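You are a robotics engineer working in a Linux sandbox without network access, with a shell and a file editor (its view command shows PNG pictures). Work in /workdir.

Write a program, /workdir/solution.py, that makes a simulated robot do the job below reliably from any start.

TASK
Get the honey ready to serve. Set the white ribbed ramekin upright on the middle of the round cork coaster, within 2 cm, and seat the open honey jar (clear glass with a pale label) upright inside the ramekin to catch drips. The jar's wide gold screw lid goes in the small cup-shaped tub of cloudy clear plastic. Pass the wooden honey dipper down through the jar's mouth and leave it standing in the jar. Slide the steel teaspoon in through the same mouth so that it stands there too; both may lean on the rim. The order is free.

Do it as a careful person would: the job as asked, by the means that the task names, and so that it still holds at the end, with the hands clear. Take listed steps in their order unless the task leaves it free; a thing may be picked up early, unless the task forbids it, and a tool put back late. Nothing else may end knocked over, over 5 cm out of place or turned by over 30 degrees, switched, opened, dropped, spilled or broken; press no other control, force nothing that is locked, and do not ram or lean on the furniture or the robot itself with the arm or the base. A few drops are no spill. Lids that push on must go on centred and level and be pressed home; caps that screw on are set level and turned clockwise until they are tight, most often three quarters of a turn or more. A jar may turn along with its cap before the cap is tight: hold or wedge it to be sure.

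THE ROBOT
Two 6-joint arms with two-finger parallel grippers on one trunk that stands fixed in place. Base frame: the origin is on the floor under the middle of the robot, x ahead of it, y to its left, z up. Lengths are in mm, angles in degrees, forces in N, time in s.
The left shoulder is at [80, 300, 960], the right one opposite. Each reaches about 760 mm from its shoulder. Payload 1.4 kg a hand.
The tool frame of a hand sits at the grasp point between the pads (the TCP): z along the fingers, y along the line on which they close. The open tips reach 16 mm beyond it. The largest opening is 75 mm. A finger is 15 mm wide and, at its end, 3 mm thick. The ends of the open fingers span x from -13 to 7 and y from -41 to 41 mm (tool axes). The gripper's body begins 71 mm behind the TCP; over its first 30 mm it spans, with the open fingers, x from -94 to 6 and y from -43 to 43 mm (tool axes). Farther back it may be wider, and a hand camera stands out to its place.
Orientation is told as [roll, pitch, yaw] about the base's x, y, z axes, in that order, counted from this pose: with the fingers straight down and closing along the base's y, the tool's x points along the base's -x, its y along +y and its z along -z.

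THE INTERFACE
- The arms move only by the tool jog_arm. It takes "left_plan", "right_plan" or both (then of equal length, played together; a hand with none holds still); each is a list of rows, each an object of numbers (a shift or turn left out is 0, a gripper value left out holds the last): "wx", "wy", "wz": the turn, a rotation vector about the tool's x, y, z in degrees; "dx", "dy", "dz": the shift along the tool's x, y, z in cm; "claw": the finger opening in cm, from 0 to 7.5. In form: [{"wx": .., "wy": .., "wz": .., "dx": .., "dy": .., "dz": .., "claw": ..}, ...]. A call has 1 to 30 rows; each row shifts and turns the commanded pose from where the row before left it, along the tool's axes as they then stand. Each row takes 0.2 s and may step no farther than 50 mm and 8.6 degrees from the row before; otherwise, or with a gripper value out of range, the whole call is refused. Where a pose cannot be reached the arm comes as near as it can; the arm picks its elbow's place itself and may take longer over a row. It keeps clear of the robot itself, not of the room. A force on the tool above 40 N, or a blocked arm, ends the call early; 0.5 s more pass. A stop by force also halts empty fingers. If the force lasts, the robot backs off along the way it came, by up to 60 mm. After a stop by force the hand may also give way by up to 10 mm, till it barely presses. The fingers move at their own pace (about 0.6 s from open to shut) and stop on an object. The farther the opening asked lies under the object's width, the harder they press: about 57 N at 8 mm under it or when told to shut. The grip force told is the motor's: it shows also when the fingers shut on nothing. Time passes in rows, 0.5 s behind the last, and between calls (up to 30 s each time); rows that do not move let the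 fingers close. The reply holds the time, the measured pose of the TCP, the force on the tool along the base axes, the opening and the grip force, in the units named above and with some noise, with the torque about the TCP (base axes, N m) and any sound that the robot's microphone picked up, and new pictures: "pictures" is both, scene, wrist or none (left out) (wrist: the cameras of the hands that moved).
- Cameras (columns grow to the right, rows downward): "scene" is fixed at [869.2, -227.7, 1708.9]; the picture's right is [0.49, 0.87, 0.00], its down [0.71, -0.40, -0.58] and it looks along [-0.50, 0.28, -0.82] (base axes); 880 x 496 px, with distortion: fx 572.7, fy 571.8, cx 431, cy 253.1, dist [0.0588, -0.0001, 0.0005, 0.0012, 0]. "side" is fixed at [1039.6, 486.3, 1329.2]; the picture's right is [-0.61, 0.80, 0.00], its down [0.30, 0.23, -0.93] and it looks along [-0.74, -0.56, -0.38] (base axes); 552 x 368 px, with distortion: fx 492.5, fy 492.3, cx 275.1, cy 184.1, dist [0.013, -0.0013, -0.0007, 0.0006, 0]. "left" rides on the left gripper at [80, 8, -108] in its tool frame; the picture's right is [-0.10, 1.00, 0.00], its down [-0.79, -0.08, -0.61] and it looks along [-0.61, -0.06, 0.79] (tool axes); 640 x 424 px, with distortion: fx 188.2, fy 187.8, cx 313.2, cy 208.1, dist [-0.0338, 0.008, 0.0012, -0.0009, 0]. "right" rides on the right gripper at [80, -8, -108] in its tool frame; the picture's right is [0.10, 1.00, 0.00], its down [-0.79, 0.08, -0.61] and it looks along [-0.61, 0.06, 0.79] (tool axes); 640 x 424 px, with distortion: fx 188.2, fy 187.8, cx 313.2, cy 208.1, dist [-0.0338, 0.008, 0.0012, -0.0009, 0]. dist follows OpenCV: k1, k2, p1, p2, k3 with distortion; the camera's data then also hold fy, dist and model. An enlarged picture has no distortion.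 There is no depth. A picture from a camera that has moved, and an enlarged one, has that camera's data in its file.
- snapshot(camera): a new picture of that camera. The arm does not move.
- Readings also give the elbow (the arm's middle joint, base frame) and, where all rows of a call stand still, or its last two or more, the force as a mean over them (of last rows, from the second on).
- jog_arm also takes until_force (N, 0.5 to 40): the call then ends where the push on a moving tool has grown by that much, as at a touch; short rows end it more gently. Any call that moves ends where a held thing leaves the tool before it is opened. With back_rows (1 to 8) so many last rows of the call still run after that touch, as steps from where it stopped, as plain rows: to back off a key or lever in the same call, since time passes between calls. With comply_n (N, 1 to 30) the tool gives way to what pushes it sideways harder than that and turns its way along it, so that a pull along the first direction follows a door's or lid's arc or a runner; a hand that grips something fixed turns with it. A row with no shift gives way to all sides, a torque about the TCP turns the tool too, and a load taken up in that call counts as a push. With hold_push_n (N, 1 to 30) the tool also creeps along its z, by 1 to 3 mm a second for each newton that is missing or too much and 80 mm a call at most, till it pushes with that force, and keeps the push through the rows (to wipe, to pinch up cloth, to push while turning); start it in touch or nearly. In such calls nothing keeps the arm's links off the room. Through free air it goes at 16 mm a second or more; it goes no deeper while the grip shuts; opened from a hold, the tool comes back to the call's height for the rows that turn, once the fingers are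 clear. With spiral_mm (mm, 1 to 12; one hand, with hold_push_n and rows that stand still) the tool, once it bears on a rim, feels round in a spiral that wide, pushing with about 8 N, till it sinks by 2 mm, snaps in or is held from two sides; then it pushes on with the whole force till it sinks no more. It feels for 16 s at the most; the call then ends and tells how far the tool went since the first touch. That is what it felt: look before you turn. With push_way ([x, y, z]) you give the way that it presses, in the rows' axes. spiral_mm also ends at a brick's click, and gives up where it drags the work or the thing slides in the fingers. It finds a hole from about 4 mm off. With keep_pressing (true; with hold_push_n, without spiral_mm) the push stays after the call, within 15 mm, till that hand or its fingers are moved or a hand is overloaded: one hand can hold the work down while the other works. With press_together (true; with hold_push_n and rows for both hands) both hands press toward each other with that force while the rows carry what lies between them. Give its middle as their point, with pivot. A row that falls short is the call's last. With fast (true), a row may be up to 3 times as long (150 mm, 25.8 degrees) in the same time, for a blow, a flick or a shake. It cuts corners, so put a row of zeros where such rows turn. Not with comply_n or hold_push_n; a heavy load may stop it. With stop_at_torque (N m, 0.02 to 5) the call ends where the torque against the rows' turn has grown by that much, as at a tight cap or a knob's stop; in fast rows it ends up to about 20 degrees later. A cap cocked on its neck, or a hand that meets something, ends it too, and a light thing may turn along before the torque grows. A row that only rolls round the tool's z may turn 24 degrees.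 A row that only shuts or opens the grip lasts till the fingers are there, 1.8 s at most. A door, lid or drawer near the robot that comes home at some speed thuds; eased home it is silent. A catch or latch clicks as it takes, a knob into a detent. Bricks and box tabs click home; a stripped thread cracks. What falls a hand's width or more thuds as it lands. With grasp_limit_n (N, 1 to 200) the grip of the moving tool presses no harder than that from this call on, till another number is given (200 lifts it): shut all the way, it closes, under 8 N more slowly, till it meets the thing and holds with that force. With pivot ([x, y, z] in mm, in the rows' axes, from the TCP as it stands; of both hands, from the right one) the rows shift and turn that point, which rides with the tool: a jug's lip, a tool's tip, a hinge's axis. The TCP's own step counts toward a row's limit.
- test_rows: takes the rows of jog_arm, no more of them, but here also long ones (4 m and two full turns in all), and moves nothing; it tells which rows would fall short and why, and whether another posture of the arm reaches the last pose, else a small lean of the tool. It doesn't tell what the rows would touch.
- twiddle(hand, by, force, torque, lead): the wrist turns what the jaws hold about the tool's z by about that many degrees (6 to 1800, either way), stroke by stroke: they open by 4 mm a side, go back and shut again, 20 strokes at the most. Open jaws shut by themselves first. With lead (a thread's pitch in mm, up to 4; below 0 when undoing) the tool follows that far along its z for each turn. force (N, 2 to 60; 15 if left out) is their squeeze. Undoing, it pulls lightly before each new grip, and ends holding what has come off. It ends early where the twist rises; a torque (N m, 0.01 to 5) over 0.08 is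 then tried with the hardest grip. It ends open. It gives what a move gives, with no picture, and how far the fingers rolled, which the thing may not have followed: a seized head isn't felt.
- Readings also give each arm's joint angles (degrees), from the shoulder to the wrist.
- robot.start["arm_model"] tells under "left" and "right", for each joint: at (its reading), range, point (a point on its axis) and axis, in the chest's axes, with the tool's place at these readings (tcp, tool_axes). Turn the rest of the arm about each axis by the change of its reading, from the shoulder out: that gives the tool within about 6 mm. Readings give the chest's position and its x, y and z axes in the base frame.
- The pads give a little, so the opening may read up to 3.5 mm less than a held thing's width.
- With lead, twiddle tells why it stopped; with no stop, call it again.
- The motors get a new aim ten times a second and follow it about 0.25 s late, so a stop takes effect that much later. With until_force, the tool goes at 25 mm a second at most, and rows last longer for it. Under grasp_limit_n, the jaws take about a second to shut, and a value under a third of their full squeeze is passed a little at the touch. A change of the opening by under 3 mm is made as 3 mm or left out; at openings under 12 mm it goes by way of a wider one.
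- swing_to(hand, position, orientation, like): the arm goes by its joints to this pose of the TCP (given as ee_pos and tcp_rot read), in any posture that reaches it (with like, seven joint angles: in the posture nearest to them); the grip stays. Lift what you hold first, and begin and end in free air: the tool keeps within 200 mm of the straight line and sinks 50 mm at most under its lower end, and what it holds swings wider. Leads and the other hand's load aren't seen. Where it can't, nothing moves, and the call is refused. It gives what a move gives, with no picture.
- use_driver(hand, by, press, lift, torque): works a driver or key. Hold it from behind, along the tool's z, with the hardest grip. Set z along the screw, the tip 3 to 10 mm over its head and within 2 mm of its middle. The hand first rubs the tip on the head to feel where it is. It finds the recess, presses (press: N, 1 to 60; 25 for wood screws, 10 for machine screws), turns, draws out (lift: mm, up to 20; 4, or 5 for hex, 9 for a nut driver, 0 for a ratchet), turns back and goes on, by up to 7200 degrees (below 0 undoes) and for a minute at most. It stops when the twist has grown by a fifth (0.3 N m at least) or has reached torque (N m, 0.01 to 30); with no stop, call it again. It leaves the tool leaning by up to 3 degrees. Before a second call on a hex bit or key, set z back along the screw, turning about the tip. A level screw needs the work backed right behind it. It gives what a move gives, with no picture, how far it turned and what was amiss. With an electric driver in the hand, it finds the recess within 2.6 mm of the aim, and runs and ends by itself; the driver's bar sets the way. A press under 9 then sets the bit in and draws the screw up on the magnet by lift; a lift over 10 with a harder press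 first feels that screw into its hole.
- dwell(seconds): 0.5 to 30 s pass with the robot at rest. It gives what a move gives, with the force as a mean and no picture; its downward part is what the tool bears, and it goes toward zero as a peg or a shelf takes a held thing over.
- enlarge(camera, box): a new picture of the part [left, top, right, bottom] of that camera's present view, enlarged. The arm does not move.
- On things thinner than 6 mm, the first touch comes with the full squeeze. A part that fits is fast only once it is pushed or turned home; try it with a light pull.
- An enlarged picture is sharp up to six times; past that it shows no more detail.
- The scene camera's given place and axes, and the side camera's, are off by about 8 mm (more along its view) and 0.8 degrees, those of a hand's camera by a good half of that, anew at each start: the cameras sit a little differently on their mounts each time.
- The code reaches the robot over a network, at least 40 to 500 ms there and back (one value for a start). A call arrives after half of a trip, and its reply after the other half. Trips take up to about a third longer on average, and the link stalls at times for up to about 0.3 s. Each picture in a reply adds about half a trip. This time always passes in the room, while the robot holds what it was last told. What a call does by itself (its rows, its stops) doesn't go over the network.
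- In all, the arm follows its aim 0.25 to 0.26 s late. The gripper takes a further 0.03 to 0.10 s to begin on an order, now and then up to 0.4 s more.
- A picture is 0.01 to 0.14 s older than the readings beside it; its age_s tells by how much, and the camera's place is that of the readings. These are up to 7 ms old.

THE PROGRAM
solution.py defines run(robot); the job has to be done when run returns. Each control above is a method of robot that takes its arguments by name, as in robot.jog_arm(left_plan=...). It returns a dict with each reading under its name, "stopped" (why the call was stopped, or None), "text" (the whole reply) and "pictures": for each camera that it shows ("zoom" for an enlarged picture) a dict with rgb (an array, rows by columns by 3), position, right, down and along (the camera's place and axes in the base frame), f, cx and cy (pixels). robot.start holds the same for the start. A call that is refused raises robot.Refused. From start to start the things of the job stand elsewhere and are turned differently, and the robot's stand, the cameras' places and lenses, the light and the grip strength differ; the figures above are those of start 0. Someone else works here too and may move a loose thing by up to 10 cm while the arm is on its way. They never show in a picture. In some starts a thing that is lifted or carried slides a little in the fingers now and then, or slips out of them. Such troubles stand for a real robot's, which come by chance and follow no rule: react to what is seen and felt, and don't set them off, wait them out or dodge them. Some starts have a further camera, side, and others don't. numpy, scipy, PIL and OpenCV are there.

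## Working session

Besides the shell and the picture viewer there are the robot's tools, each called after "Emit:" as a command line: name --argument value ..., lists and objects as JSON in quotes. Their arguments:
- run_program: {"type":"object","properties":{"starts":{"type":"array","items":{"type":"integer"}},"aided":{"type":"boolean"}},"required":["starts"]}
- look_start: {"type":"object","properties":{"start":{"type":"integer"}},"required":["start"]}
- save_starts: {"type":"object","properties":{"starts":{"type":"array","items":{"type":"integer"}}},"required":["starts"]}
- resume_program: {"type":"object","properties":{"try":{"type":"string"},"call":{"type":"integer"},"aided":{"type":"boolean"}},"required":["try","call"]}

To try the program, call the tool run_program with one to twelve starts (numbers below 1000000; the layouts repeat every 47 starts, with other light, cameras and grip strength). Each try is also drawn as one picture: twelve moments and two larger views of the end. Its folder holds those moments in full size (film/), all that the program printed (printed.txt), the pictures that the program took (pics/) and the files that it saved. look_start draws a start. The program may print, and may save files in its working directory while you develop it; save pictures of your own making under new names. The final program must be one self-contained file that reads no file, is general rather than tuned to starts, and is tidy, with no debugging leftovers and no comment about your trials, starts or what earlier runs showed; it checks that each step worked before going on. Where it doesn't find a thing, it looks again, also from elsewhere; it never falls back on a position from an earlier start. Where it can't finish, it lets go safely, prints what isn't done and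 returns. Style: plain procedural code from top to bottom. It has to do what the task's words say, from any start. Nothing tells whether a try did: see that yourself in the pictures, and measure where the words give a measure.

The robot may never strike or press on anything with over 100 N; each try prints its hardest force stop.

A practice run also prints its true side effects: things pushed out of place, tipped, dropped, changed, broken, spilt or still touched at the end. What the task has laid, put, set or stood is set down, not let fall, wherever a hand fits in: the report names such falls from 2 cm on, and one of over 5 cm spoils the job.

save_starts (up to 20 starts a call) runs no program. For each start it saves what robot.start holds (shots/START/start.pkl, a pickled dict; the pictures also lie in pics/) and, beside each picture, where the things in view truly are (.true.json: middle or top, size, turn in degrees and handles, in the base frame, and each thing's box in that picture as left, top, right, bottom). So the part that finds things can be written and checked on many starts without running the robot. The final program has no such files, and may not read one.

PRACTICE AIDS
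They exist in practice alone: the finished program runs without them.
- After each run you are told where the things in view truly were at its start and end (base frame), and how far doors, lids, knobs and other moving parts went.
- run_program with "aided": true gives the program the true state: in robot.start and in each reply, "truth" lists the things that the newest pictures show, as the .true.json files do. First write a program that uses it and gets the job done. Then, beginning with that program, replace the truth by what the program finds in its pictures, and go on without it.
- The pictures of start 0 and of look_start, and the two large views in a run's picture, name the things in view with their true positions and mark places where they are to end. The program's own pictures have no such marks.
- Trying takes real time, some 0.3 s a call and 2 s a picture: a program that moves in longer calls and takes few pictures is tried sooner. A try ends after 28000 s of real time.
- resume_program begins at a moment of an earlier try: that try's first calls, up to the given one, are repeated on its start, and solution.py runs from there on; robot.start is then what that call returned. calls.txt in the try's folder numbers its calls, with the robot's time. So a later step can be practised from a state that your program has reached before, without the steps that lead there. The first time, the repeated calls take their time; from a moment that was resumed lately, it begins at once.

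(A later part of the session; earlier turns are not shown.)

Emit:
run_program --starts '[134,135,136,137,138,139,140,141,142,143,144,145]'

```text
start 134: the program ran to its end; ended at 448 s after 374 calls; force stops 0; side effects: none; picture: runs/045_start134/film.png
truly, at the start (base frame, mm): ramekin middle [600.0, -132.0, 923.0], turned -143.0 degrees; coaster middle [569.0, 84.0, 903.0], turned -17.0 degrees; honey jar middle [408.0, 32.0, 948.0], turned 91.0 degrees; lid middle [460.0, 160.0, 907.0], turned -90.0 degrees; clear plastic tub middle [610.0, 222.0, 936.0], turned -50.0 degrees; honey dipper middle [430.0, -61.0, 912.0], turned -150.0 degrees; honey jar top [408.0, 32.0, 904.0], turned 91.0 degrees; teaspoon middle [469.0, 406.0, 907.0], turned 10.0 degrees; parsley sprig middle [662.0, -328.0, 909.0], turned 94.0 degrees; parsley sprig middle [712.0, -285.0, 909.0], turned 86.0 degrees
truly, at the end (base frame, mm): ramekin middle [570.0, 80.0, 929.0], turned -126.0 degrees; coaster middle [569.0, 84.0, 903.0], turned -17.0 degrees; honey jar middle [571.0, 81.0, 962.0], turned 103.0 degrees; lid middle [610.0, 222.0, 911.0], turned -76.0 degrees; clear plastic tub middle [610.0, 222.0, 936.0], turned -50.0 degrees; honey dipper middle [564.0, 88.0, 984.0], turned -96.0 degrees; honey jar top [571.0, 81.0, 918.0], turned 103.0 degrees; teaspoon middle [565.0, 78.0, 979.0], turned -7.0 degrees

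start 135: the program ran to its end; ended at 435 s after 424 calls; force stops 0; side effects: none; picture: runs/045_start135/film.png
truly, at the start (base frame, mm): ramekin middle [594.0, -182.0, 923.0], turned 27.0 degrees; coaster middle [586.0, -37.0, 903.0], turned -87.0 degrees; honey jar middle [425.0, 13.0, 948.0], turned -35.0 degrees; lid middle [460.0, 110.0, 907.0], turned -90.0 degrees; clear plastic tub middle [623.0, 114.0, 936.0], turned 134.0 degrees; honey dipper middle [434.0, -239.0, 912.0], turned -3.0 degrees; honey jar top [425.0, 13.0, 904.0], turned -35.0 degrees; teaspoon middle [564.0, 252.0, 907.0], turned 76.0 degrees; parsley sprig middle [662.0, -378.0, 909.0], turned 94.0 degrees; parsley sprig middle [712.0, -335.0, 909.0], turned 86.0 degrees
truly, at the end (base frame, mm): ramekin middle [589.0, -33.0, 929.0], turned 44.0 degrees; coaster middle [586.0, -37.0, 903.0], turned -87.0 degrees; honey jar middle [591.0, -34.0, 962.0], turned -47.0 degrees; lid middle [623.0, 114.0, 917.0], turned -84.0 degrees; clear plastic tub middle [623.0, 114.0, 936.0], turned 134.0 degrees; honey dipper middle [598.0, -31.0, 984.0], turned -111.0 degrees; honey jar top [591.0, -34.0, 918.0], turned -47.0 degrees; teaspoon middle [594.0, -37.0, 980.0], turned 148.0 degrees

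start 136: the program ran to its end; ended at 475 s after 382 calls; force stops 0; side effects: none; picture: runs/045_start136/film.png
truly, at the start (base frame, mm): ramekin middle [543.0, -213.0, 923.0], turned 78.0 degrees; coaster middle [574.0, -75.0, 903.0], turned 113.0 degrees; honey jar middle [420.0, -39.0, 948.0], turned 132.0 degrees; lid middle [410.0, 110.0, 907.0], turned -90.0 degrees; clear plastic tub middle [514.0, 112.0, 936.0], turned -79.0 degrees; honey dipper middle [369.0, -275.0, 912.0], turned -45.0 degrees; honey jar top [420.0, -39.0, 904.0], turned 132.0 degrees; teaspoon middle [456.0, 315.0, 907.0], turned 50.0 degrees; parsley sprig middle [612.0, -378.0, 909.0], turned 94.0 degrees
truly, at the end (base frame, mm): ramekin middle [576.0, -74.0, 929.0], turned 95.0 degrees; coaster middle [574.0, -75.0, 903.0], turned 113.0 degrees; honey jar middle [578.0, -73.0, 962.0], turned 125.0 degrees; lid middle [515.0, 112.0, 911.0], turned -79.0 degrees; clear plastic tub middle [515.0, 111.0, 936.0], turned -79.0 degrees; honey dipper middle [581.0, -68.0, 981.0], turned -77.0 degrees; honey jar top [578.0, -73.0, 918.0], turned 125.0 degrees; teaspoon middle [582.0, -74.0, 980.0], turned -173.0 degrees; parsley sprig middle [612.0, -378.0, 909.0], turned 94.0 degrees

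start 137: the program ran to its end; ended at 370 s after 345 calls; force stops 0; side effects: none; picture: runs/045_start137/film.png
truly, at the start (base frame, mm): ramekin middle [592.0, -270.0, 923.0], turned -71.0 degrees; coaster middle [600.0, -86.0, 903.0], turned -84.0 degrees; honey jar middle [482.0, -24.0, 948.0], turned -167.0 degrees; lid middle [460.0, 60.0, 907.0], turned -90.0 degrees; clear plastic tub middle [627.0, 126.0, 936.0], turned 128.0 degrees; honey dipper middle [433.0, -318.0, 912.0], turned 175.0 degrees; honey jar top [482.0, -24.0, 904.0], turned -167.0 degrees; teaspoon middle [439.0, 249.0, 907.0], turned -101.0 degrees; parsley sprig middle [662.0, -428.0, 909.0], turned 94.0 degrees; parsley sprig middle [712.0, -385.0, 909.0], turned 86.0 degrees
truly, at the end (base frame, mm): ramekin middle [602.0, -86.0, 929.0], turned -53.0 degrees; coaster middle [600.0, -86.0, 903.0], turned -84.0 degrees; honey jar middle [603.0, -86.0, 962.0], turned -179.0 degrees; lid middle [627.0, 126.0, 911.0], turned -78.0 degrees; clear plastic tub middle [627.0, 126.0, 936.0], turned 128.0 degrees; honey dipper middle [601.0, -79.0, 984.0], turned -126.0 degrees; honey jar top [603.0, -86.0, 918.0], turned -179.0 degrees; teaspoon middle [597.0, -88.0, 980.0], turned -11.0 degrees
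Trying again: the ramekin has moved.

start 138: the program ran to its end; ended at 457 s after 376 calls; force stops 0; side effects: none; picture: runs/045_start138/film.png
truly, at the start (base frame, mm): ramekin middle [617.0, -255.0, 923.0], turned 58.0 degrees; coaster middle [570.0, -110.0, 903.0], turned -134.0 degrees; honey jar middle [430.0, -138.0, 948.0], turned -64.0 degrees; lid middle [460.0, 60.0, 907.0], turned -90.0 degrees; clear plastic tub middle [580.0, 98.0, 936.0], turned 121.0 degrees; honey dipper middle [424.0, -305.0, 911.0], turned -29.0 degrees; honey jar top [430.0, -138.0, 904.0], turned -64.0 degrees; teaspoon middle [448.0, 231.0, 907.0], turned -88.0 degrees; parsley sprig middle [662.0, -428.0, 909.0], turned 94.0 degrees; parsley sprig middle [712.0, -385.0, 909.0], turned 86.0 degrees
truly, at the end (base frame, mm): ramekin middle [572.0, -109.0, 929.0], turned 91.0 degrees; coaster middle [570.0, -110.0, 903.0], turned -134.0 degrees; honey jar middle [575.0, -111.0, 962.0], turned -70.0 degrees; lid middle [580.0, 98.0, 915.0], turned -68.0 degrees; clear plastic tub middle [580.0, 98.0, 936.0], turned 121.0 degrees; honey dipper middle [568.0, -98.0, 982.0], turned -123.0 degrees; honey jar top [575.0, -111.0, 918.0], turned -70.0 degrees; teaspoon middle [568.0, -110.0, 980.0], turned -42.0 degrees

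start 139: the program ran to its end; ended at 454 s after 377 calls; force stops 0; side effects: none; picture: runs/045_start139/film.png
truly, at the start (base frame, mm): ramekin middle [528.0, -136.0, 923.0], turned 168.0 degrees; coaster middle [609.0, -1.0, 903.0], turned 177.0 degrees; honey jar middle [484.0, 33.0, 948.0], turned 47.0 degrees; lid middle [460.0, 160.0, 907.0], turned -90.0 degrees; clear plastic tub middle [596.0, 253.0, 936.0], turned -53.0 degrees; honey dipper middle [459.0, -218.0, 912.0], turned 178.0 degrees; honey jar top [484.0, 33.0, 904.0], turned 47.0 degrees; teaspoon middle [456.0, 353.0, 907.0], turned 79.0 degrees; parsley sprig middle [662.0, -328.0, 909.0], turned 94.0 degrees; parsley sprig middle [712.0, -285.0, 909.0], turned 86.0 degrees
truly, at the end (base frame, mm): ramekin middle [612.0, 0.0, 929.0], turned -174.0 degrees; coaster middle [609.0, -1.0, 903.0], turned 177.0 degrees; honey jar middle [614.0, 1.0, 962.0], turned 41.0 degrees; lid middle [596.0, 253.0, 911.0], turned -79.0 degrees; clear plastic tub middle [596.0, 253.0, 936.0], turned -53.0 degrees; honey dipper middle [622.0, 3.0, 985.0], turned -128.0 degrees; honey jar top [614.0, 1.0, 918.0], turned 41.0 degrees; teaspoon middle [616.0, -3.0, 980.0], turned 141.0 degrees

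start 140: the program ran to its end; ended at 648 s after 463 calls; force stops 0; side effects: none; picture: runs/045_start140/film.png
truly, at the start (base frame, mm): ramekin middle [589.0, -272.0, 923.0], turned -85.0 degrees; coaster middle [593.0, -92.0, 903.0], turned 6.0 degrees; honey jar middle [481.0, -98.0, 948.0], turned -80.0 degrees; lid middle [460.0, 60.0, 907.0], turned -90.0 degrees; clear plastic tub middle [597.0, 43.0, 936.0], turned -10.0 degrees; honey dipper middle [433.0, -214.0, 912.0], turned 51.0 degrees; honey jar top [481.0, -98.0, 904.0], turned -80.0 degrees; teaspoon middle [596.0, 168.0, 907.0], turned 116.0 degrees; parsley sprig middle [662.0, -428.0, 909.0], turned 94.0 degrees; parsley sprig middle [712.0, -385.0, 909.0], turned 86.0 degrees
truly, at the end (base frame, mm): ramekin middle [592.0, -93.0, 929.0], turned -67.0 degrees; coaster middle [593.0, -92.0, 903.0], turned 6.0 degrees; honey jar middle [592.0, -96.0, 962.0], turned -79.0 degrees; lid middle [596.0, 43.0, 911.0], turned -86.0 degrees; clear plastic tub middle [596.0, 43.0, 936.0], turned -10.0 degrees; honey dipper middle [594.0, -89.0, 981.0], turned -76.0 degrees; honey jar top [592.0, -96.0, 918.0], turned -79.0 degrees; teaspoon middle [596.0, -96.0, 980.0], turned -175.0 degrees

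start 141: the program ran to its end; ended at 407 s after 370 calls; force stops 0; side effects: none; picture: runs/045_start141/film.png
truly, at the start (base frame, mm): ramekin middle [545.0, -221.0, 923.0], turned -89.0 degrees; coaster middle [589.0, -43.0, 903.0], turned 84.0 degrees; honey jar middle [467.0, 15.0, 948.0], turned 106.0 degrees; lid middle [460.0, 110.0, 907.0], turned -90.0 degrees; clear plastic tub middle [621.0, 129.0, 936.0], turned 76.0 degrees; honey dipper middle [451.0, -108.0, 912.0], turned 179.0 degrees; honey jar top [467.0, 15.0, 904.0], turned 106.0 degrees; teaspoon middle [547.0, 266.0, 907.0], turned 125.0 degrees; parsley sprig middle [662.0, -378.0, 909.0], turned 94.0 degrees; parsley sprig middle [712.0, -335.0, 909.0], turned 86.0 degrees
truly, at the end (base frame, mm): ramekin middle [589.0, -41.0, 929.0], turned -73.0 degrees; coaster middle [589.0, -43.0, 903.0], turned 84.0 degrees; honey jar middle [589.0, -39.0, 962.0], turned 96.0 degrees; lid middle [620.0, 129.0, 911.0], turned -77.0 degrees; clear plastic tub middle [621.0, 129.0, 936.0], turned 76.0 degrees; honey dipper middle [592.0, -34.0, 981.0], turned -86.0 degrees; honey jar top [589.0, -39.0, 918.0], turned 96.0 degrees; teaspoon middle [593.0, -42.0, 980.0], turned 172.0 degrees

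start 142: the program ran to its end; ended at 689 s after 500 calls; force stops 0; side effects: none; picture: runs/045_start142/film.png
truly, at the start (base frame, mm): ramekin middle [651.0, -302.0, 923.0], turned -146.0 degrees; coaster middle [726.0, -164.0, 903.0], turned 175.0 degrees; honey jar middle [528.0, -119.0, 948.0], turned 70.0 degrees; lid middle [560.0, 10.0, 907.0], turned -90.0 degrees; clear plastic tub middle [715.0, -20.0, 936.0], turned -36.0 degrees; honey dipper middle [521.0, -264.0, 912.0], turned -87.0 degrees; honey jar top [528.0, -119.0, 904.0], turned 70.0 degrees; teaspoon middle [635.0, 255.0, 907.0], turned 35.0 degrees; parsley sprig middle [762.0, -478.0, 909.0], turned 94.0 degrees; parsley sprig middle [812.0, -435.0, 909.0], turned 86.0 degrees
truly, at the end (base frame, mm): ramekin middle [725.0, -165.0, 929.0], turned -167.0 degrees; coaster middle [726.0, -164.0, 903.0], turned 175.0 degrees; honey jar middle [728.0, -164.0, 962.0], turned 58.0 degrees; lid middle [716.0, -21.0, 911.0], turned -88.0 degrees; clear plastic tub middle [716.0, -21.0, 936.0], turned -36.0 degrees; honey dipper middle [730.0, -157.0, 985.0], turned -111.0 degrees; honey jar top [728.0, -164.0, 918.0], turned 58.0 degrees; teaspoon middle [726.0, -174.0, 982.0], turned 15.0 degrees
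Trying again: the spoon is no longer where it was.

start 143: the program ran to its end; ended at 551 s after 504 calls; force stops 0; side effects: none; picture: runs/045_start143/film.png
truly, at the start (base frame, mm): ramekin middle [662.0, -315.0, 923.0], turned 75.0 degrees; coaster middle [691.0, -116.0, 903.0], turned -132.0 degrees; honey jar middle [516.0, -103.0, 948.0], turned -127.0 degrees; lid middle [560.0, 10.0, 907.0], turned -90.0 degrees; clear plastic tub middle [685.0, 77.0, 936.0], turned 46.0 degrees; honey dipper middle [542.0, -236.0, 912.0], turned 69.0 degrees; honey jar top [516.0, -103.0, 904.0], turned -127.0 degrees; teaspoon middle [671.0, 184.0, 907.0], turned -177.0 degrees; parsley sprig middle [762.0, -478.0, 909.0], turned 94.0 degrees; parsley sprig middle [812.0, -435.0, 909.0], turned 86.0 degrees
truly, at the end (base frame, mm): ramekin middle [687.0, -119.0, 929.0], turned 81.0 degrees; coaster middle [691.0, -116.0, 903.0], turned -132.0 degrees; honey jar middle [690.0, -118.0, 962.0], turned -126.0 degrees; lid middle [685.0, 77.0, 911.0], turned -85.0 degrees; clear plastic tub middle [685.0, 77.0, 936.0], turned 46.0 degrees; honey dipper middle [696.0, -107.0, 986.0], turned -87.0 degrees; honey jar top [690.0, -118.0, 918.0], turned -126.0 degrees; teaspoon middle [693.0, -117.0, 980.0], turned -151.0 degrees

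start 144: the program ran to its end; ended at 435 s after 426 calls; force stops 0; side effects: none; picture: runs/045_start144/film.png
truly, at the start (base frame, mm): ramekin middle [706.0, -158.0, 923.0], turned -177.0 degrees; coaster middle [645.0, -24.0, 903.0], turned 6.0 degrees; honey jar middle [514.0, -5.0, 948.0], turned 4.0 degrees; lid middle [560.0, 110.0, 907.0], turned -90.0 degrees; clear plastic tub middle [722.0, 104.0, 936.0], turned -82.0 degrees; honey dipper middle [587.0, -288.0, 912.0], turned -129.0 degrees; honey jar top [514.0, -5.0, 904.0], turned 4.0 degrees; teaspoon middle [555.0, 350.0, 907.0], turned 30.0 degrees; parsley sprig middle [762.0, -378.0, 909.0], turned 94.0 degrees; parsley sprig middle [812.0, -335.0, 909.0], turned 86.0 degrees
truly, at the end (base frame, mm): ramekin middle [646.0, -24.0, 929.0], turned -167.0 degrees; coaster middle [645.0, -24.0, 903.0], turned 6.0 degrees; honey jar middle [649.0, -23.0, 962.0], turned -2.0 degrees; lid middle [722.0, 104.0, 919.0], turned -91.0 degrees; clear plastic tub middle [723.0, 104.0, 936.0], turned -82.0 degrees; honey dipper middle [645.0, -15.0, 985.0], turned -117.0 degrees; honey jar top [649.0, -23.0, 918.0], turned -2.0 degrees; teaspoon middle [642.0, -23.0, 980.0], turned -29.0 degrees

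start 145: the program ran to its end; ended at 404 s after 367 calls; force stops 0; side effects: none; picture: runs/045_start145/film.png
truly, at the start (base frame, mm): ramekin middle [630.0, -187.0, 923.0], turned -41.0 degrees; coaster middle [511.0, -5.0, 903.0], turned 179.0 degrees; honey jar middle [412.0, -130.0, 948.0], turned 165.0 degrees; lid middle [460.0, 110.0, 907.0], turned -90.0 degrees; clear plastic tub middle [583.0, 194.0, 936.0], turned 148.0 degrees; honey dipper middle [439.0, -253.0, 912.0], turned -122.0 degrees; honey jar top [412.0, -130.0, 904.0], turned 165.0 degrees; teaspoon middle [558.0, 297.0, 907.0], turned -167.0 degrees; parsley sprig middle [662.0, -378.0, 909.0], turned 94.0 degrees; parsley sprig middle [712.0, -335.0, 909.0], turned 86.0 degrees
truly, at the end (base frame, mm): ramekin middle [511.0, -4.0, 929.0], turned -30.0 degrees; coaster middle [511.0, -5.0, 903.0], turned 179.0 degrees; honey jar middle [514.0, -5.0, 962.0], turned 177.0 degrees; lid middle [582.0, 194.0, 911.0], turned -81.0 degrees; clear plastic tub middle [582.0, 194.0, 936.0], turned 148.0 degrees; honey dipper middle [520.0, 2.0, 985.0], turned -95.0 degrees; honey jar top [514.0, -5.0, 918.0], turned 177.0 degrees; teaspoon middle [518.0, -6.0, 980.0], turned -177.0 degrees
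```

```bash
cd /workdir && cmp solution.py final_045.py && echo same && wc -l solution.py && python3 -m py_compile solution.py && echo compiles && grep -n -E "open\(|pickle|np\.load|truth|imwrite|\.save\(" solution.py; ls runs | tail -14; ls runs/045_start142
```

```text
same
1542 solution.py
compiles
043_start129
044_start129
045_start134
045_start135
045_start136
045_start137
045_start138
045_start139
045_start140
045_start141
045_start142
045_start143
045_start144
045_start145
calls.txt
film
film.png
pics
printed.txt
solution.py
```

```bash
cd /workdir && for d in runs/045_start*; do echo "== $d"; cat $d/printed.txt | head -20; done
```

```text
== runs/045_start134
== runs/045_start135
== runs/045_start136
== runs/045_start137
Trying again: the ramekin has moved.
== runs/045_start138
== runs/045_start139
== runs/045_start140
== runs/045_start141
== runs/045_start142
Trying again: the spoon is no longer where it was.
== runs/045_start143
== runs/045_start144
== runs/045_start145
```

View /workdir/runs/045_start142/film.png

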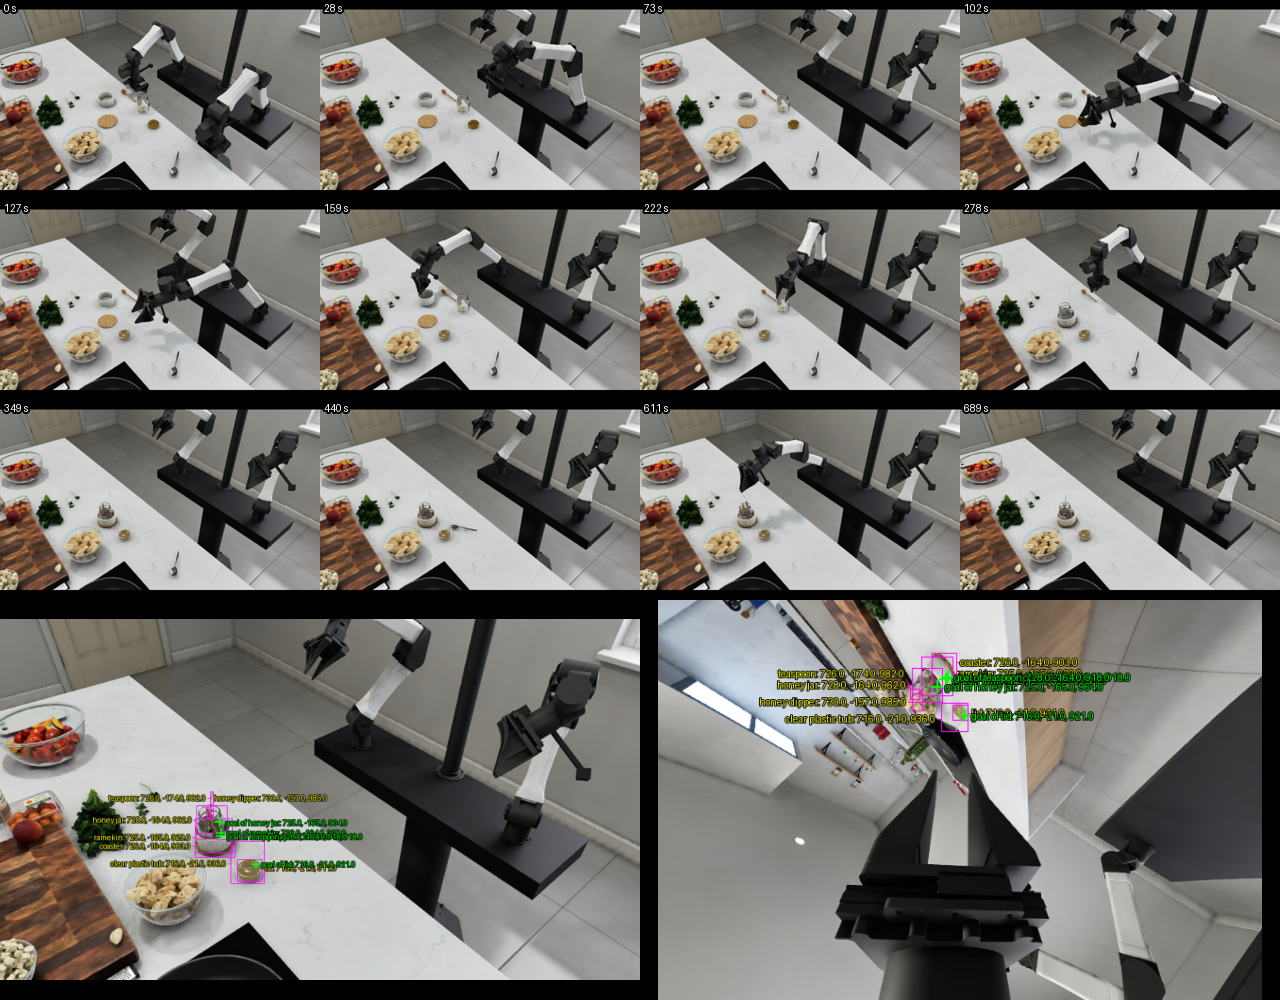

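```bash
cd /workdir && cmp solution.py runs/045_start142/solution.py && echo "same as tried"; grep -n "#" solution.py | head -120
```

```text
same as tried
13:# ---------------------------------------------------------------- geometry
20:LONGEST_REACH = 513.4  # from the shoulder to the forearm's end
21:WRIST = np.array([-43.3, 0.0, -166.6])  # in the tool frame
142:# ---------------------------------------------------------------- what the things look like
144:# Round things: walls as (radius, height), and edges that run round as (radius, height, the part that shows).
164:SPOON_ARCH = [4.2, 4.4, 5.3, 1.3, -4.7, -7.4, -5.8, -4.2, -3, -2.5, -3, -3.7, -4.2, -4.2]  # x at the points of WALLS
171:FLOOR = {'coaster': 6, 'ramekin': 8, 'jar': 4, 'tub': 4}  # where a thing inside or on top comes to rest
240:# ---------------------------------------------------------------- matching shapes to pictures
257:    scale = picture['f'] / length(target - pose[:3, 3])  # pixels for a millimetre
396:# ---------------------------------------------------------------- keeping clear
398:# A hand is a set of balls (x, y, z, radius) in the tool frame; a thing is a set of cylinders (radius, from, to).
479:# ---------------------------------------------------------------- moving the arms
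481:FRICTION = np.array([0.12, 0.55, 0.3, 0.3, 0.2, 0.2])  # how far each joint trails its command
482:# Parked, an arm is out of the fixed cameras' way, and its own camera overlooks the counter.
598:    while lag < (4 if job.held and height < 5 else press) and height > lowest:  # a held thing is not pressed down
617:                       like=job.reply[hand + '_joint angles'])  # makes the command known again
621:# ---------------------------------------------------------------- cameras and their calibration
728:            out.append((miss * np.sqrt(np.log1p(excess) / excess)).ravel())  # a false sighting counts for little
757:# ---------------------------------------------------------------- finding the things
759:# Scores from which a close picture counts as showing a thing; the easiest things come first.
765:HAND_BOX = [150, 20, 480, 238]  # the part of a hand's picture that shows the counter and the fingertips
826:    if name == 'jar' and job.known_counter is not None:  # it may have fallen over
963:    for other in job.done & {'ramekin', 'dipper'} if name == 'spoon' else ():  # their edges could be taken for its own
988:# ---------------------------------------------------------------- planning grasps
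990:# For each thing: the opening to take it with, the grip force and the opening read when it is held.
994:HOVER = {'ramekin': 22, 'jar': 50, 'lid': 10, 'dipper': 106, 'spoon': 106}  # height above its goal to come in at
995:# Places on a handle: x, z, how far beyond the grasp point it then lies, and the sideways lean that the grip bears.
1009:    if name == 'ramekin':  # by its wall
1016:    elif name == 'jar':  # by its neck
1019:    elif name == 'lid':  # across its sides
1022:    else:  # by the handle, with the fingertips
1050:    cost += (name == 'jar') * (tools[..., 2, Y] / 0.35) ** 2  # beside a fallen jar, the lower finger nears the counter
1064:    if name == 'lid':  # the fingers are too wide for the tub and stay just above its rim
1069:    if name == 'ramekin':  # far out, it may come down on its near edge and a little short
1077:    if name == 'dipper':  # head to one side and handle to the other, as the spoon's hand will come at it
1133:        if onward.min(initial=NO_WAY) < NO_WAY:  # a place from which it has to be moved once more is better than none
1152:# ---------------------------------------------------------------- picking up and putting down
1154:NOSE = {name: [0, 0, 60 * (name in UTENSILS), 1] for name in INTO}  # the part that goes in first
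1155:JAR_INSIDE = np.array([(4, 32), (62, 32), (78, 25.5), (84, 24), (96, 24), (99, 60)]).T  # height and radius
1206:    guesses = [(pose @ job.in_hand, 0.6)]  # each with the score that it needs
1208:    if not edge_on:  # it may have swung or slid
1212:    elif abs(from_pinch[1, Y]) > 0.7:  # it has only just rolled, one way or the other
1228:    steeper = max(angle_between((place @ step.grasp)[:3, Z], -UP) - 52, 0)  # so that the camera looks down on it
1257:    else:  # flat things are taken with the fingertips on the counter
1264:        if name == 'spoon':  # the tips of a leaning hand rise as they close, and the handle is thin
1289:        set_fingers(job, hand, max(width - 4, 0), 5)  # caught inside a rim
1398:        for other in job.done.intersection(UTENSILS):  # it may have been pushed aside
1435:# ---------------------------------------------------------------- the job
1440:MOST_TURNS = 12  # for one thing
1446:        places={}, done=set(), denied=[], overviews=[], known_counter=None,  # the map
1447:        held=None, in_hand=None, taken_at=None, lost=False,  # the thing in the fingers
1448:        mount={}, mark={}, marks=[], sightings=[], camera_error={},  # the calibration
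1483:            continue  # it is known by what it bears
```

Emit:
run_program --starts '[146,147,148,149,150,151,152,153,154,155,156,157]' --aided false

```text
start 146: the program ran to its end; ended at 621 s after 477 calls; force stops 0; side effects: none; picture: runs/046_start146/film.png
truly, at the start (base frame, mm): ramekin middle [582.0, -197.0, 923.0], turned 49.0 degrees; coaster middle [616.0, -34.0, 903.0], turned 129.0 degrees; honey jar middle [452.0, -33.0, 948.0], turned 1.0 degrees; lid middle [460.0, 110.0, 907.0], turned -90.0 degrees; clear plastic tub middle [570.0, 110.0, 936.0], turned 72.0 degrees; honey dipper middle [441.0, -240.0, 912.0], turned -108.0 degrees; honey jar top [452.0, -33.0, 904.0], turned 1.0 degrees; teaspoon middle [522.0, 363.0, 907.0], turned 57.0 degrees; parsley sprig middle [662.0, -378.0, 909.0], turned 94.0 degrees; parsley sprig middle [712.0, -335.0, 909.0], turned 86.0 degrees
truly, at the end (base frame, mm): ramekin middle [615.0, -34.0, 929.0], turned 92.0 degrees; coaster middle [616.0, -34.0, 903.0], turned 129.0 degrees; honey jar middle [618.0, -33.0, 962.0], turned -10.0 degrees; lid middle [570.0, 110.0, 911.0], turned -81.0 degrees; clear plastic tub middle [570.0, 110.0, 936.0], turned 73.0 degrees; honey dipper middle [616.0, -26.0, 982.0], turned -125.0 degrees; honey jar top [618.0, -33.0, 918.0], turned -10.0 degrees; teaspoon middle [614.0, -32.0, 980.0], turned -52.0 degrees
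Trying again: the left arm stopped: stopped in row 8 (left hand): the held thing left the tool; the commanded pose is now the measured one.

start 147: the program ran to its end; ended at 365 s after 352 calls; force stops 0; side effects: none; picture: runs/046_start147/film.png
truly, at the start (base frame, mm): ramekin middle [629.0, -230.0, 923.0], turned -172.0 degrees; coaster middle [583.0, -43.0, 903.0], turned 89.0 degrees; honey jar middle [424.0, -51.0, 948.0], turned 174.0 degrees; lid middle [460.0, 60.0, 907.0], turned -90.0 degrees; clear plastic tub middle [570.0, 89.0, 936.0], turned 41.0 degrees; honey dipper middle [439.0, -173.0, 912.0], turned 176.0 degrees; honey jar top [424.0, -51.0, 904.0], turned 174.0 degrees; teaspoon middle [421.0, 171.0, 907.0], turned 41.0 degrees; parsley sprig middle [662.0, -428.0, 909.0], turned 94.0 degrees; parsley sprig middle [712.0, -385.0, 909.0], turned 86.0 degrees
truly, at the end (base frame, mm): ramekin middle [584.0, -42.0, 929.0], turned -155.0 degrees; coaster middle [583.0, -43.0, 903.0], turned 89.0 degrees; honey jar middle [587.0, -43.0, 962.0], turned 162.0 degrees; lid middle [569.0, 90.0, 911.0], turned -88.0 degrees; clear plastic tub middle [569.0, 90.0, 936.0], turned 41.0 degrees; honey dipper middle [591.0, -37.0, 984.0], turned -107.0 degrees; honey jar top [587.0, -43.0, 918.0], turned 162.0 degrees; teaspoon middle [590.0, -46.0, 980.0], turned 146.0 degrees

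start 148: the program ran to its end; ended at 464 s after 367 calls; force stops 0; side effects: none; picture: runs/046_start148/film.png
truly, at the start (base frame, mm): ramekin middle [554.0, -200.0, 923.0], turned 69.0 degrees; coaster middle [602.0, -13.0, 903.0], turned -94.0 degrees; honey jar middle [419.0, 12.0, 948.0], turned 27.0 degrees; lid middle [460.0, 110.0, 907.0], turned -90.0 degrees; clear plastic tub middle [553.0, 124.0, 936.0], turned -22.0 degrees; honey dipper middle [457.0, -79.0, 912.0], turned 11.0 degrees; honey jar top [419.0, 12.0, 904.0], turned 27.0 degrees; teaspoon middle [455.0, 341.0, 907.0], turned 179.0 degrees; parsley sprig middle [662.0, -378.0, 909.0], turned 94.0 degrees; parsley sprig middle [712.0, -335.0, 909.0], turned 86.0 degrees
truly, at the end (base frame, mm): ramekin middle [606.0, -12.0, 929.0], turned 68.0 degrees; coaster middle [602.0, -13.0, 903.0], turned -94.0 degrees; honey jar middle [606.0, -14.0, 962.0], turned 15.0 degrees; lid middle [553.0, 123.0, 916.0], turned -83.0 degrees; clear plastic tub middle [553.0, 123.0, 936.0], turned -22.0 degrees; honey dipper middle [606.0, -9.0, 981.0], turned -83.0 degrees; honey jar top [606.0, -14.0, 918.0], turned 15.0 degrees; teaspoon middle [609.0, -17.0, 980.0], turned 179.0 degrees
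Trying again: the right arm stopped: stopped in row 3 (right hand): the held thing left the tool; the commanded pose is now the measured one.

start 149: the program ran to its end; ended at 546 s after 397 calls; force stops 0; side effects: none; picture: runs/046_start149/film.png
truly, at the start (base frame, mm): ramekin middle [566.0, -163.0, 923.0], turned 6.0 degrees; coaster middle [563.0, -30.0, 903.0], turned 86.0 degrees; honey jar middle [443.0, -41.0, 948.0], turned 21.0 degrees; lid middle [460.0, 110.0, 907.0], turned -90.0 degrees; clear plastic tub middle [604.0, 92.0, 936.0], turned 127.0 degrees; honey dipper middle [465.0, -170.0, 912.0], turned 69.0 degrees; honey jar top [443.0, -41.0, 904.0], turned 21.0 degrees; teaspoon middle [463.0, 220.0, 907.0], turned -28.0 degrees; parsley sprig middle [662.0, -378.0, 909.0], turned 94.0 degrees; parsley sprig middle [712.0, -335.0, 909.0], turned 86.0 degrees
truly, at the end (base frame, mm): ramekin middle [566.0, -28.0, 929.0], turned 18.0 degrees; coaster middle [563.0, -30.0, 903.0], turned 86.0 degrees; honey jar middle [567.0, -26.0, 962.0], turned 29.0 degrees; lid middle [603.0, 93.0, 911.0], turned -79.0 degrees; clear plastic tub middle [603.0, 93.0, 936.0], turned 126.0 degrees; honey dipper middle [576.0, -29.0, 981.0], turned 110.0 degrees; honey jar top [567.0, -26.0, 918.0], turned 29.0 degrees; teaspoon middle [562.0, -36.0, 981.0], turned 14.0 degrees
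Trying again: the ramekin has moved.

start 150: the program ran to its end; ended at 381 s after 367 calls; force stops 0; side effects: none; picture: runs/046_start150/film.png
truly, at the start (base frame, mm): ramekin middle [551.0, -189.0, 923.0], turned 0.0 degrees; coaster middle [623.0, -37.0, 903.0], turned -6.0 degrees; honey jar middle [491.0, 10.0, 948.0], turned -165.0 degrees; lid middle [460.0, 110.0, 907.0], turned -90.0 degrees; clear plastic tub middle [612.0, 135.0, 936.0], turned 39.0 degrees; honey dipper middle [441.0, -260.0, 912.0], turned -68.0 degrees; honey jar top [491.0, 10.0, 904.0], turned -165.0 degrees; teaspoon middle [478.0, 288.0, 907.0], turned 40.0 degrees; parsley sprig middle [662.0, -378.0, 909.0], turned 94.0 degrees; parsley sprig middle [712.0, -335.0, 909.0], turned 86.0 degrees
truly, at the end (base frame, mm): ramekin middle [626.0, -38.0, 929.0], turned 7.0 degrees; coaster middle [623.0, -37.0, 903.0], turned -6.0 degrees; honey jar middle [626.0, -37.0, 962.0], turned -174.0 degrees; lid middle [612.0, 135.0, 911.0], turned -86.0 degrees; clear plastic tub middle [612.0, 135.0, 936.0], turned 40.0 degrees; honey dipper middle [619.0, -29.0, 984.0], turned -98.0 degrees; honey jar top [626.0, -37.0, 918.0], turned -174.0 degrees; teaspoon middle [620.0, -38.0, 979.0], turned -13.0 degrees

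start 151: the program ran to its end; ended at 404 s after 362 calls; force stops 0; side effects: none; picture: runs/046_start151/film.png
truly, at the start (base frame, mm): ramekin middle [608.0, -207.0, 923.0], turned -140.0 degrees; coaster middle [610.0, -75.0, 903.0], turned -96.0 degrees; honey jar middle [493.0, -55.0, 948.0], turned -44.0 degrees; lid middle [460.0, 110.0, 907.0], turned -90.0 degrees; clear plastic tub middle [602.0, 242.0, 936.0], turned -144.0 degrees; honey dipper middle [394.0, -75.0, 912.0], turned -95.0 degrees; honey jar top [493.0, -55.0, 904.0], turned -44.0 degrees; teaspoon middle [463.0, 232.0, 907.0], turned 103.0 degrees; parsley sprig middle [662.0, -378.0, 909.0], turned 94.0 degrees; parsley sprig middle [712.0, -335.0, 909.0], turned 86.0 degrees
truly, at the end (base frame, mm): ramekin middle [613.0, -74.0, 929.0], turned -133.0 degrees; coaster middle [610.0, -75.0, 903.0], turned -96.0 degrees; honey jar middle [616.0, -74.0, 962.0], turned -51.0 degrees; lid middle [602.0, 242.0, 911.0], turned -67.0 degrees; clear plastic tub middle [602.0, 242.0, 936.0], turned -144.0 degrees; honey dipper middle [624.0, -76.0, 983.0], turned -116.0 degrees; honey jar top [616.0, -74.0, 918.0], turned -51.0 degrees; teaspoon middle [619.0, -77.0, 980.0], turned 172.0 degrees
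Trying again: the right arm stopped: stopped in row 2 (right hand): the held thing left the tool; the commanded pose is now the measured one.

start 152: the program ran to its end; ended at 483 s after 389 calls; force stops 0; side effects: none; picture: runs/046_start152/film.png
truly, at the start (base frame, mm): ramekin middle [534.0, -119.0, 923.0], turned 118.0 degrees; coaster middle [620.0, 36.0, 903.0], turned -13.0 degrees; honey jar middle [495.0, 36.0, 948.0], turned 117.0 degrees; lid middle [460.0, 160.0, 907.0], turned -90.0 degrees; clear plastic tub middle [567.0, 163.0, 936.0], turned 178.0 degrees; honey dipper middle [450.0, -100.0, 912.0], turned -90.0 degrees; honey jar top [495.0, 36.0, 904.0], turned 117.0 degrees; teaspoon middle [614.0, 307.0, 907.0], turned -143.0 degrees; parsley sprig middle [662.0, -328.0, 909.0], turned 94.0 degrees; parsley sprig middle [712.0, -285.0, 909.0], turned 86.0 degrees
truly, at the end (base frame, mm): ramekin middle [621.0, 35.0, 929.0], turned 113.0 degrees; coaster middle [620.0, 36.0, 903.0], turned -13.0 degrees; honey jar middle [619.0, 37.0, 962.0], turned 124.0 degrees; lid middle [567.0, 163.0, 911.0], turned -77.0 degrees; clear plastic tub middle [567.0, 163.0, 936.0], turned 178.0 degrees; honey dipper middle [614.0, 43.0, 985.0], turned -96.0 degrees; honey jar top [619.0, 37.0, 918.0], turned 124.0 degrees; teaspoon middle [614.0, 34.0, 979.0], turned 8.0 degrees

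start 153: the program ran to its end; ended at 438 s after 381 calls; force stops 0; side effects: none; picture: runs/046_start153/film.png
truly, at the start (base frame, mm): ramekin middle [537.0, -158.0, 923.0], turned 90.0 degrees; coaster middle [546.0, 43.0, 903.0], turned 98.0 degrees; honey jar middle [410.0, 44.0, 948.0], turned 77.0 degrees; lid middle [410.0, 160.0, 907.0], turned -90.0 degrees; clear plastic tub middle [578.0, 185.0, 936.0], turned 60.0 degrees; honey dipper middle [421.0, -137.0, 912.0], turned -120.0 degrees; honey jar top [410.0, 44.0, 904.0], turned 77.0 degrees; teaspoon middle [504.0, 295.0, 907.0], turned -16.0 degrees; parsley sprig middle [612.0, -328.0, 909.0], turned 94.0 degrees; piece of bread middle [699.0, 95.0, 980.0]; piece of bread middle [714.0, 126.0, 974.0]
truly, at the end (base frame, mm): ramekin middle [546.0, 46.0, 929.0], turned 108.0 degrees; coaster middle [546.0, 43.0, 903.0], turned 98.0 degrees; honey jar middle [547.0, 45.0, 962.0], turned 83.0 degrees; lid middle [578.0, 185.0, 916.0], turned -78.0 degrees; clear plastic tub middle [578.0, 185.0, 936.0], turned 60.0 degrees; honey dipper middle [546.0, 54.0, 985.0], turned -120.0 degrees; honey jar top [547.0, 45.0, 918.0], turned 83.0 degrees; teaspoon middle [541.0, 45.0, 979.0], turned -27.0 degrees; parsley sprig middle [612.0, -328.0, 909.0], turned 94.0 degrees
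Trying again: the ramekin is no longer where it was.

start 154: the program ran to its end; ended at 390 s after 338 calls; force stops 0; side effects: none; picture: runs/046_start154/film.png
truly, at the start (base frame, mm): ramekin middle [563.0, -205.0, 923.0], turned -88.0 degrees; coaster middle [603.0, -25.0, 903.0], turned 118.0 degrees; honey jar middle [464.0, -43.0, 948.0], turned -23.0 degrees; lid middle [460.0, 110.0, 907.0], turned -90.0 degrees; clear plastic tub middle [533.0, 217.0, 936.0], turned 39.0 degrees; honey dipper middle [448.0, -211.0, 912.0], turned -102.0 degrees; honey jar top [464.0, -43.0, 904.0], turned -23.0 degrees; teaspoon middle [405.0, 276.0, 907.0], turned -69.0 degrees; parsley sprig middle [662.0, -378.0, 909.0], turned 94.0 degrees; parsley sprig middle [712.0, -335.0, 909.0], turned 86.0 degrees
truly, at the end (base frame, mm): ramekin middle [603.0, -26.0, 929.0], turned -46.0 degrees; coaster middle [603.0, -25.0, 903.0], turned 118.0 degrees; honey jar middle [606.0, -24.0, 962.0], turned -28.0 degrees; lid middle [533.0, 217.0, 911.0], turned -86.0 degrees; clear plastic tub middle [533.0, 217.0, 936.0], turned 39.0 degrees; honey dipper middle [601.0, -16.0, 985.0], turned -110.0 degrees; honey jar top [606.0, -24.0, 918.0], turned -28.0 degrees; teaspoon middle [599.0, -25.0, 979.0], turned -20.0 degrees

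start 155: the program ran to its end; ended at 339 s after 336 calls; force stops 0; side effects: none; picture: runs/046_start155/film.png
truly, at the start (base frame, mm): ramekin middle [616.0, -202.0, 923.0], turned 86.0 degrees; coaster middle [623.0, -46.0, 903.0], turned -96.0 degrees; honey jar middle [449.0, -25.0, 948.0], turned -93.0 degrees; lid middle [460.0, 110.0, 907.0], turned -90.0 degrees; clear plastic tub middle [601.0, 214.0, 936.0], turned -18.0 degrees; honey dipper middle [445.0, -129.0, 912.0], turned 158.0 degrees; honey jar top [449.0, -25.0, 904.0], turned -93.0 degrees; teaspoon middle [495.0, 275.0, 907.0], turned -103.0 degrees; parsley sprig middle [662.0, -378.0, 909.0], turned 94.0 degrees; parsley sprig middle [712.0, -335.0, 909.0], turned 86.0 degrees
truly, at the end (base frame, mm): ramekin middle [627.0, -46.0, 929.0], turned 88.0 degrees; coaster middle [623.0, -46.0, 903.0], turned -96.0 degrees; honey jar middle [630.0, -45.0, 962.0], turned -105.0 degrees; lid middle [601.0, 214.0, 911.0], turned -71.0 degrees; clear plastic tub middle [601.0, 214.0, 936.0], turned -18.0 degrees; honey dipper middle [630.0, -41.0, 981.0], turned -84.0 degrees; honey jar top [630.0, -45.0, 918.0], turned -105.0 degrees; teaspoon middle [633.0, -47.0, 980.0], turned 162.0 degrees

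start 156: the program ran to its end; ended at 493 s after 428 calls; force stops 0; side effects: none; picture: runs/046_start156/film.png
truly, at the start (base frame, mm): ramekin middle [598.0, -151.0, 923.0], turned -27.0 degrees; coaster middle [600.0, 53.0, 903.0], turned -46.0 degrees; honey jar middle [447.0, -106.0, 948.0], turned -44.0 degrees; lid middle [460.0, 110.0, 907.0], turned -90.0 degrees; clear plastic tub middle [617.0, 199.0, 936.0], turned 104.0 degrees; honey dipper middle [441.0, -233.0, 912.0], turned 24.0 degrees; honey jar top [447.0, -106.0, 904.0], turned -44.0 degrees; teaspoon middle [523.0, 348.0, 907.0], turned 151.0 degrees; parsley sprig middle [662.0, -378.0, 909.0], turned 94.0 degrees; parsley sprig middle [712.0, -335.0, 909.0], turned 86.0 degrees
truly, at the end (base frame, mm): ramekin middle [600.0, 54.0, 929.0], turned -55.0 degrees; coaster middle [600.0, 53.0, 903.0], turned -46.0 degrees; honey jar middle [600.0, 55.0, 962.0], turned -20.0 degrees; lid middle [617.0, 198.0, 911.0], turned -76.0 degrees; clear plastic tub middle [617.0, 199.0, 936.0], turned 103.0 degrees; honey dipper middle [597.0, 62.0, 985.0], turned -96.0 degrees; honey jar top [600.0, 55.0, 918.0], turned -20.0 degrees; teaspoon middle [597.0, 48.0, 980.0], turned 26.0 degrees
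Trying again: the dipper has moved.

start 157: the program ran to its end; ended at 453 s after 426 calls; force stops 0; side effects: none; picture: runs/046_start157/film.png
truly, at the start (base frame, mm): ramekin middle [600.0, -173.0, 923.0], turned 33.0 degrees; coaster middle [610.0, -40.0, 903.0], turned -90.0 degrees; honey jar middle [442.0, -4.0, 948.0], turned 128.0 degrees; lid middle [460.0, 110.0, 907.0], turned -90.0 degrees; clear plastic tub middle [594.0, 93.0, 936.0], turned 6.0 degrees; honey dipper middle [400.0, -150.0, 912.0], turned -108.0 degrees; honey jar top [442.0, -4.0, 904.0], turned 128.0 degrees; teaspoon middle [460.0, 331.0, 907.0], turned 52.0 degrees; parsley sprig middle [662.0, -378.0, 909.0], turned 94.0 degrees; parsley sprig middle [712.0, -335.0, 909.0], turned 86.0 degrees
truly, at the end (base frame, mm): ramekin middle [611.0, -43.0, 929.0], turned 27.0 degrees; coaster middle [610.0, -40.0, 903.0], turned -90.0 degrees; honey jar middle [610.0, -43.0, 962.0], turned 119.0 degrees; lid middle [594.0, 93.0, 916.0], turned -84.0 degrees; clear plastic tub middle [594.0, 93.0, 936.0], turned 6.0 degrees; honey dipper middle [603.0, -33.0, 984.0], turned -104.0 degrees; honey jar top [610.0, -43.0, 918.0], turned 119.0 degrees; teaspoon middle [603.0, -43.0, 979.0], turned -22.0 degrees
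Trying again: the right arm stopped: stopped in row 3 (right hand): the held thing left the tool; the commanded pose is now the measured one.
```

```bash
cd /workdir && for s in 146 147 148 149 150 151 152 153 154 155 156 157; do d=runs/046_start$s; echo "== $s: $(cat $d/printed.txt | cut -c1-120)"; done; echo; head -5 runs/046_start146/calls.txt | cut -c1-250; for s in 146 148 151 157; do echo "== $s"; grep -n -i -E "left the tool|thud" runs/046_start$s/calls.txt | cut -c1-260; ls runs/046_start$s/film; done
```

```text
== 146: Trying again: the left arm stopped: stopped in row 8 (left hand): the held thing left the tool; the commanded pose is no
== 147: 
== 148: Trying again: the right arm stopped: stopped in row 3 (right hand): the held thing left the tool; the commanded pose is 
== 149: Trying again: the ramekin has moved.
== 150: 
== 151: Trying again: the right arm stopped: stopped in row 2 (right hand): the held thing left the tool; the commanded pose is 
== 152: 
== 153: Trying again: the ramekin is no longer where it was.
== 154: 
== 155: 
== 156: Trying again: the dipper has moved.
== 157: Trying again: the right arm stopped: stopped in row 3 (right hand): the held thing left the tool; the commanded pose is 

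1 1.7 s jog_arm
2 6.6 s jog_arm
3 7.7 s swing_to
4 9.6 s jog_arm
5 14.4 s jog_arm
== 146
00_0s.png
01_25s.png
02_47s.png
03_93s.png
04_118s.png
05_146s.png
06_186s.png
07_231s.png
08_290s.png
09_405s.png
10_507s.png
11_621s.png
== 148
00_0s.png
01_26s.png
02_55s.png
03_76s.png
04_99s.png
05_128s.png
06_151s.png
07_189s.png
08_234s.png
09_297s.png
10_374s.png
11_464s.png
== 151
00_0s.png
01_26s.png
02_50s.png
03_70s.png
04_93s.png
05_118s.png
06_147s.png
07_185s.png
08_235s.png
09_277s.png
10_342s.png
11_404s.png
== 157
00_0s.png
01_24s.png
02_49s.png
03_74s.png
04_96s.png
05_123s.png
06_153s.png
07_194s.png
08_240s.png
09_301s.png
10_372s.png
11_453s.png
```

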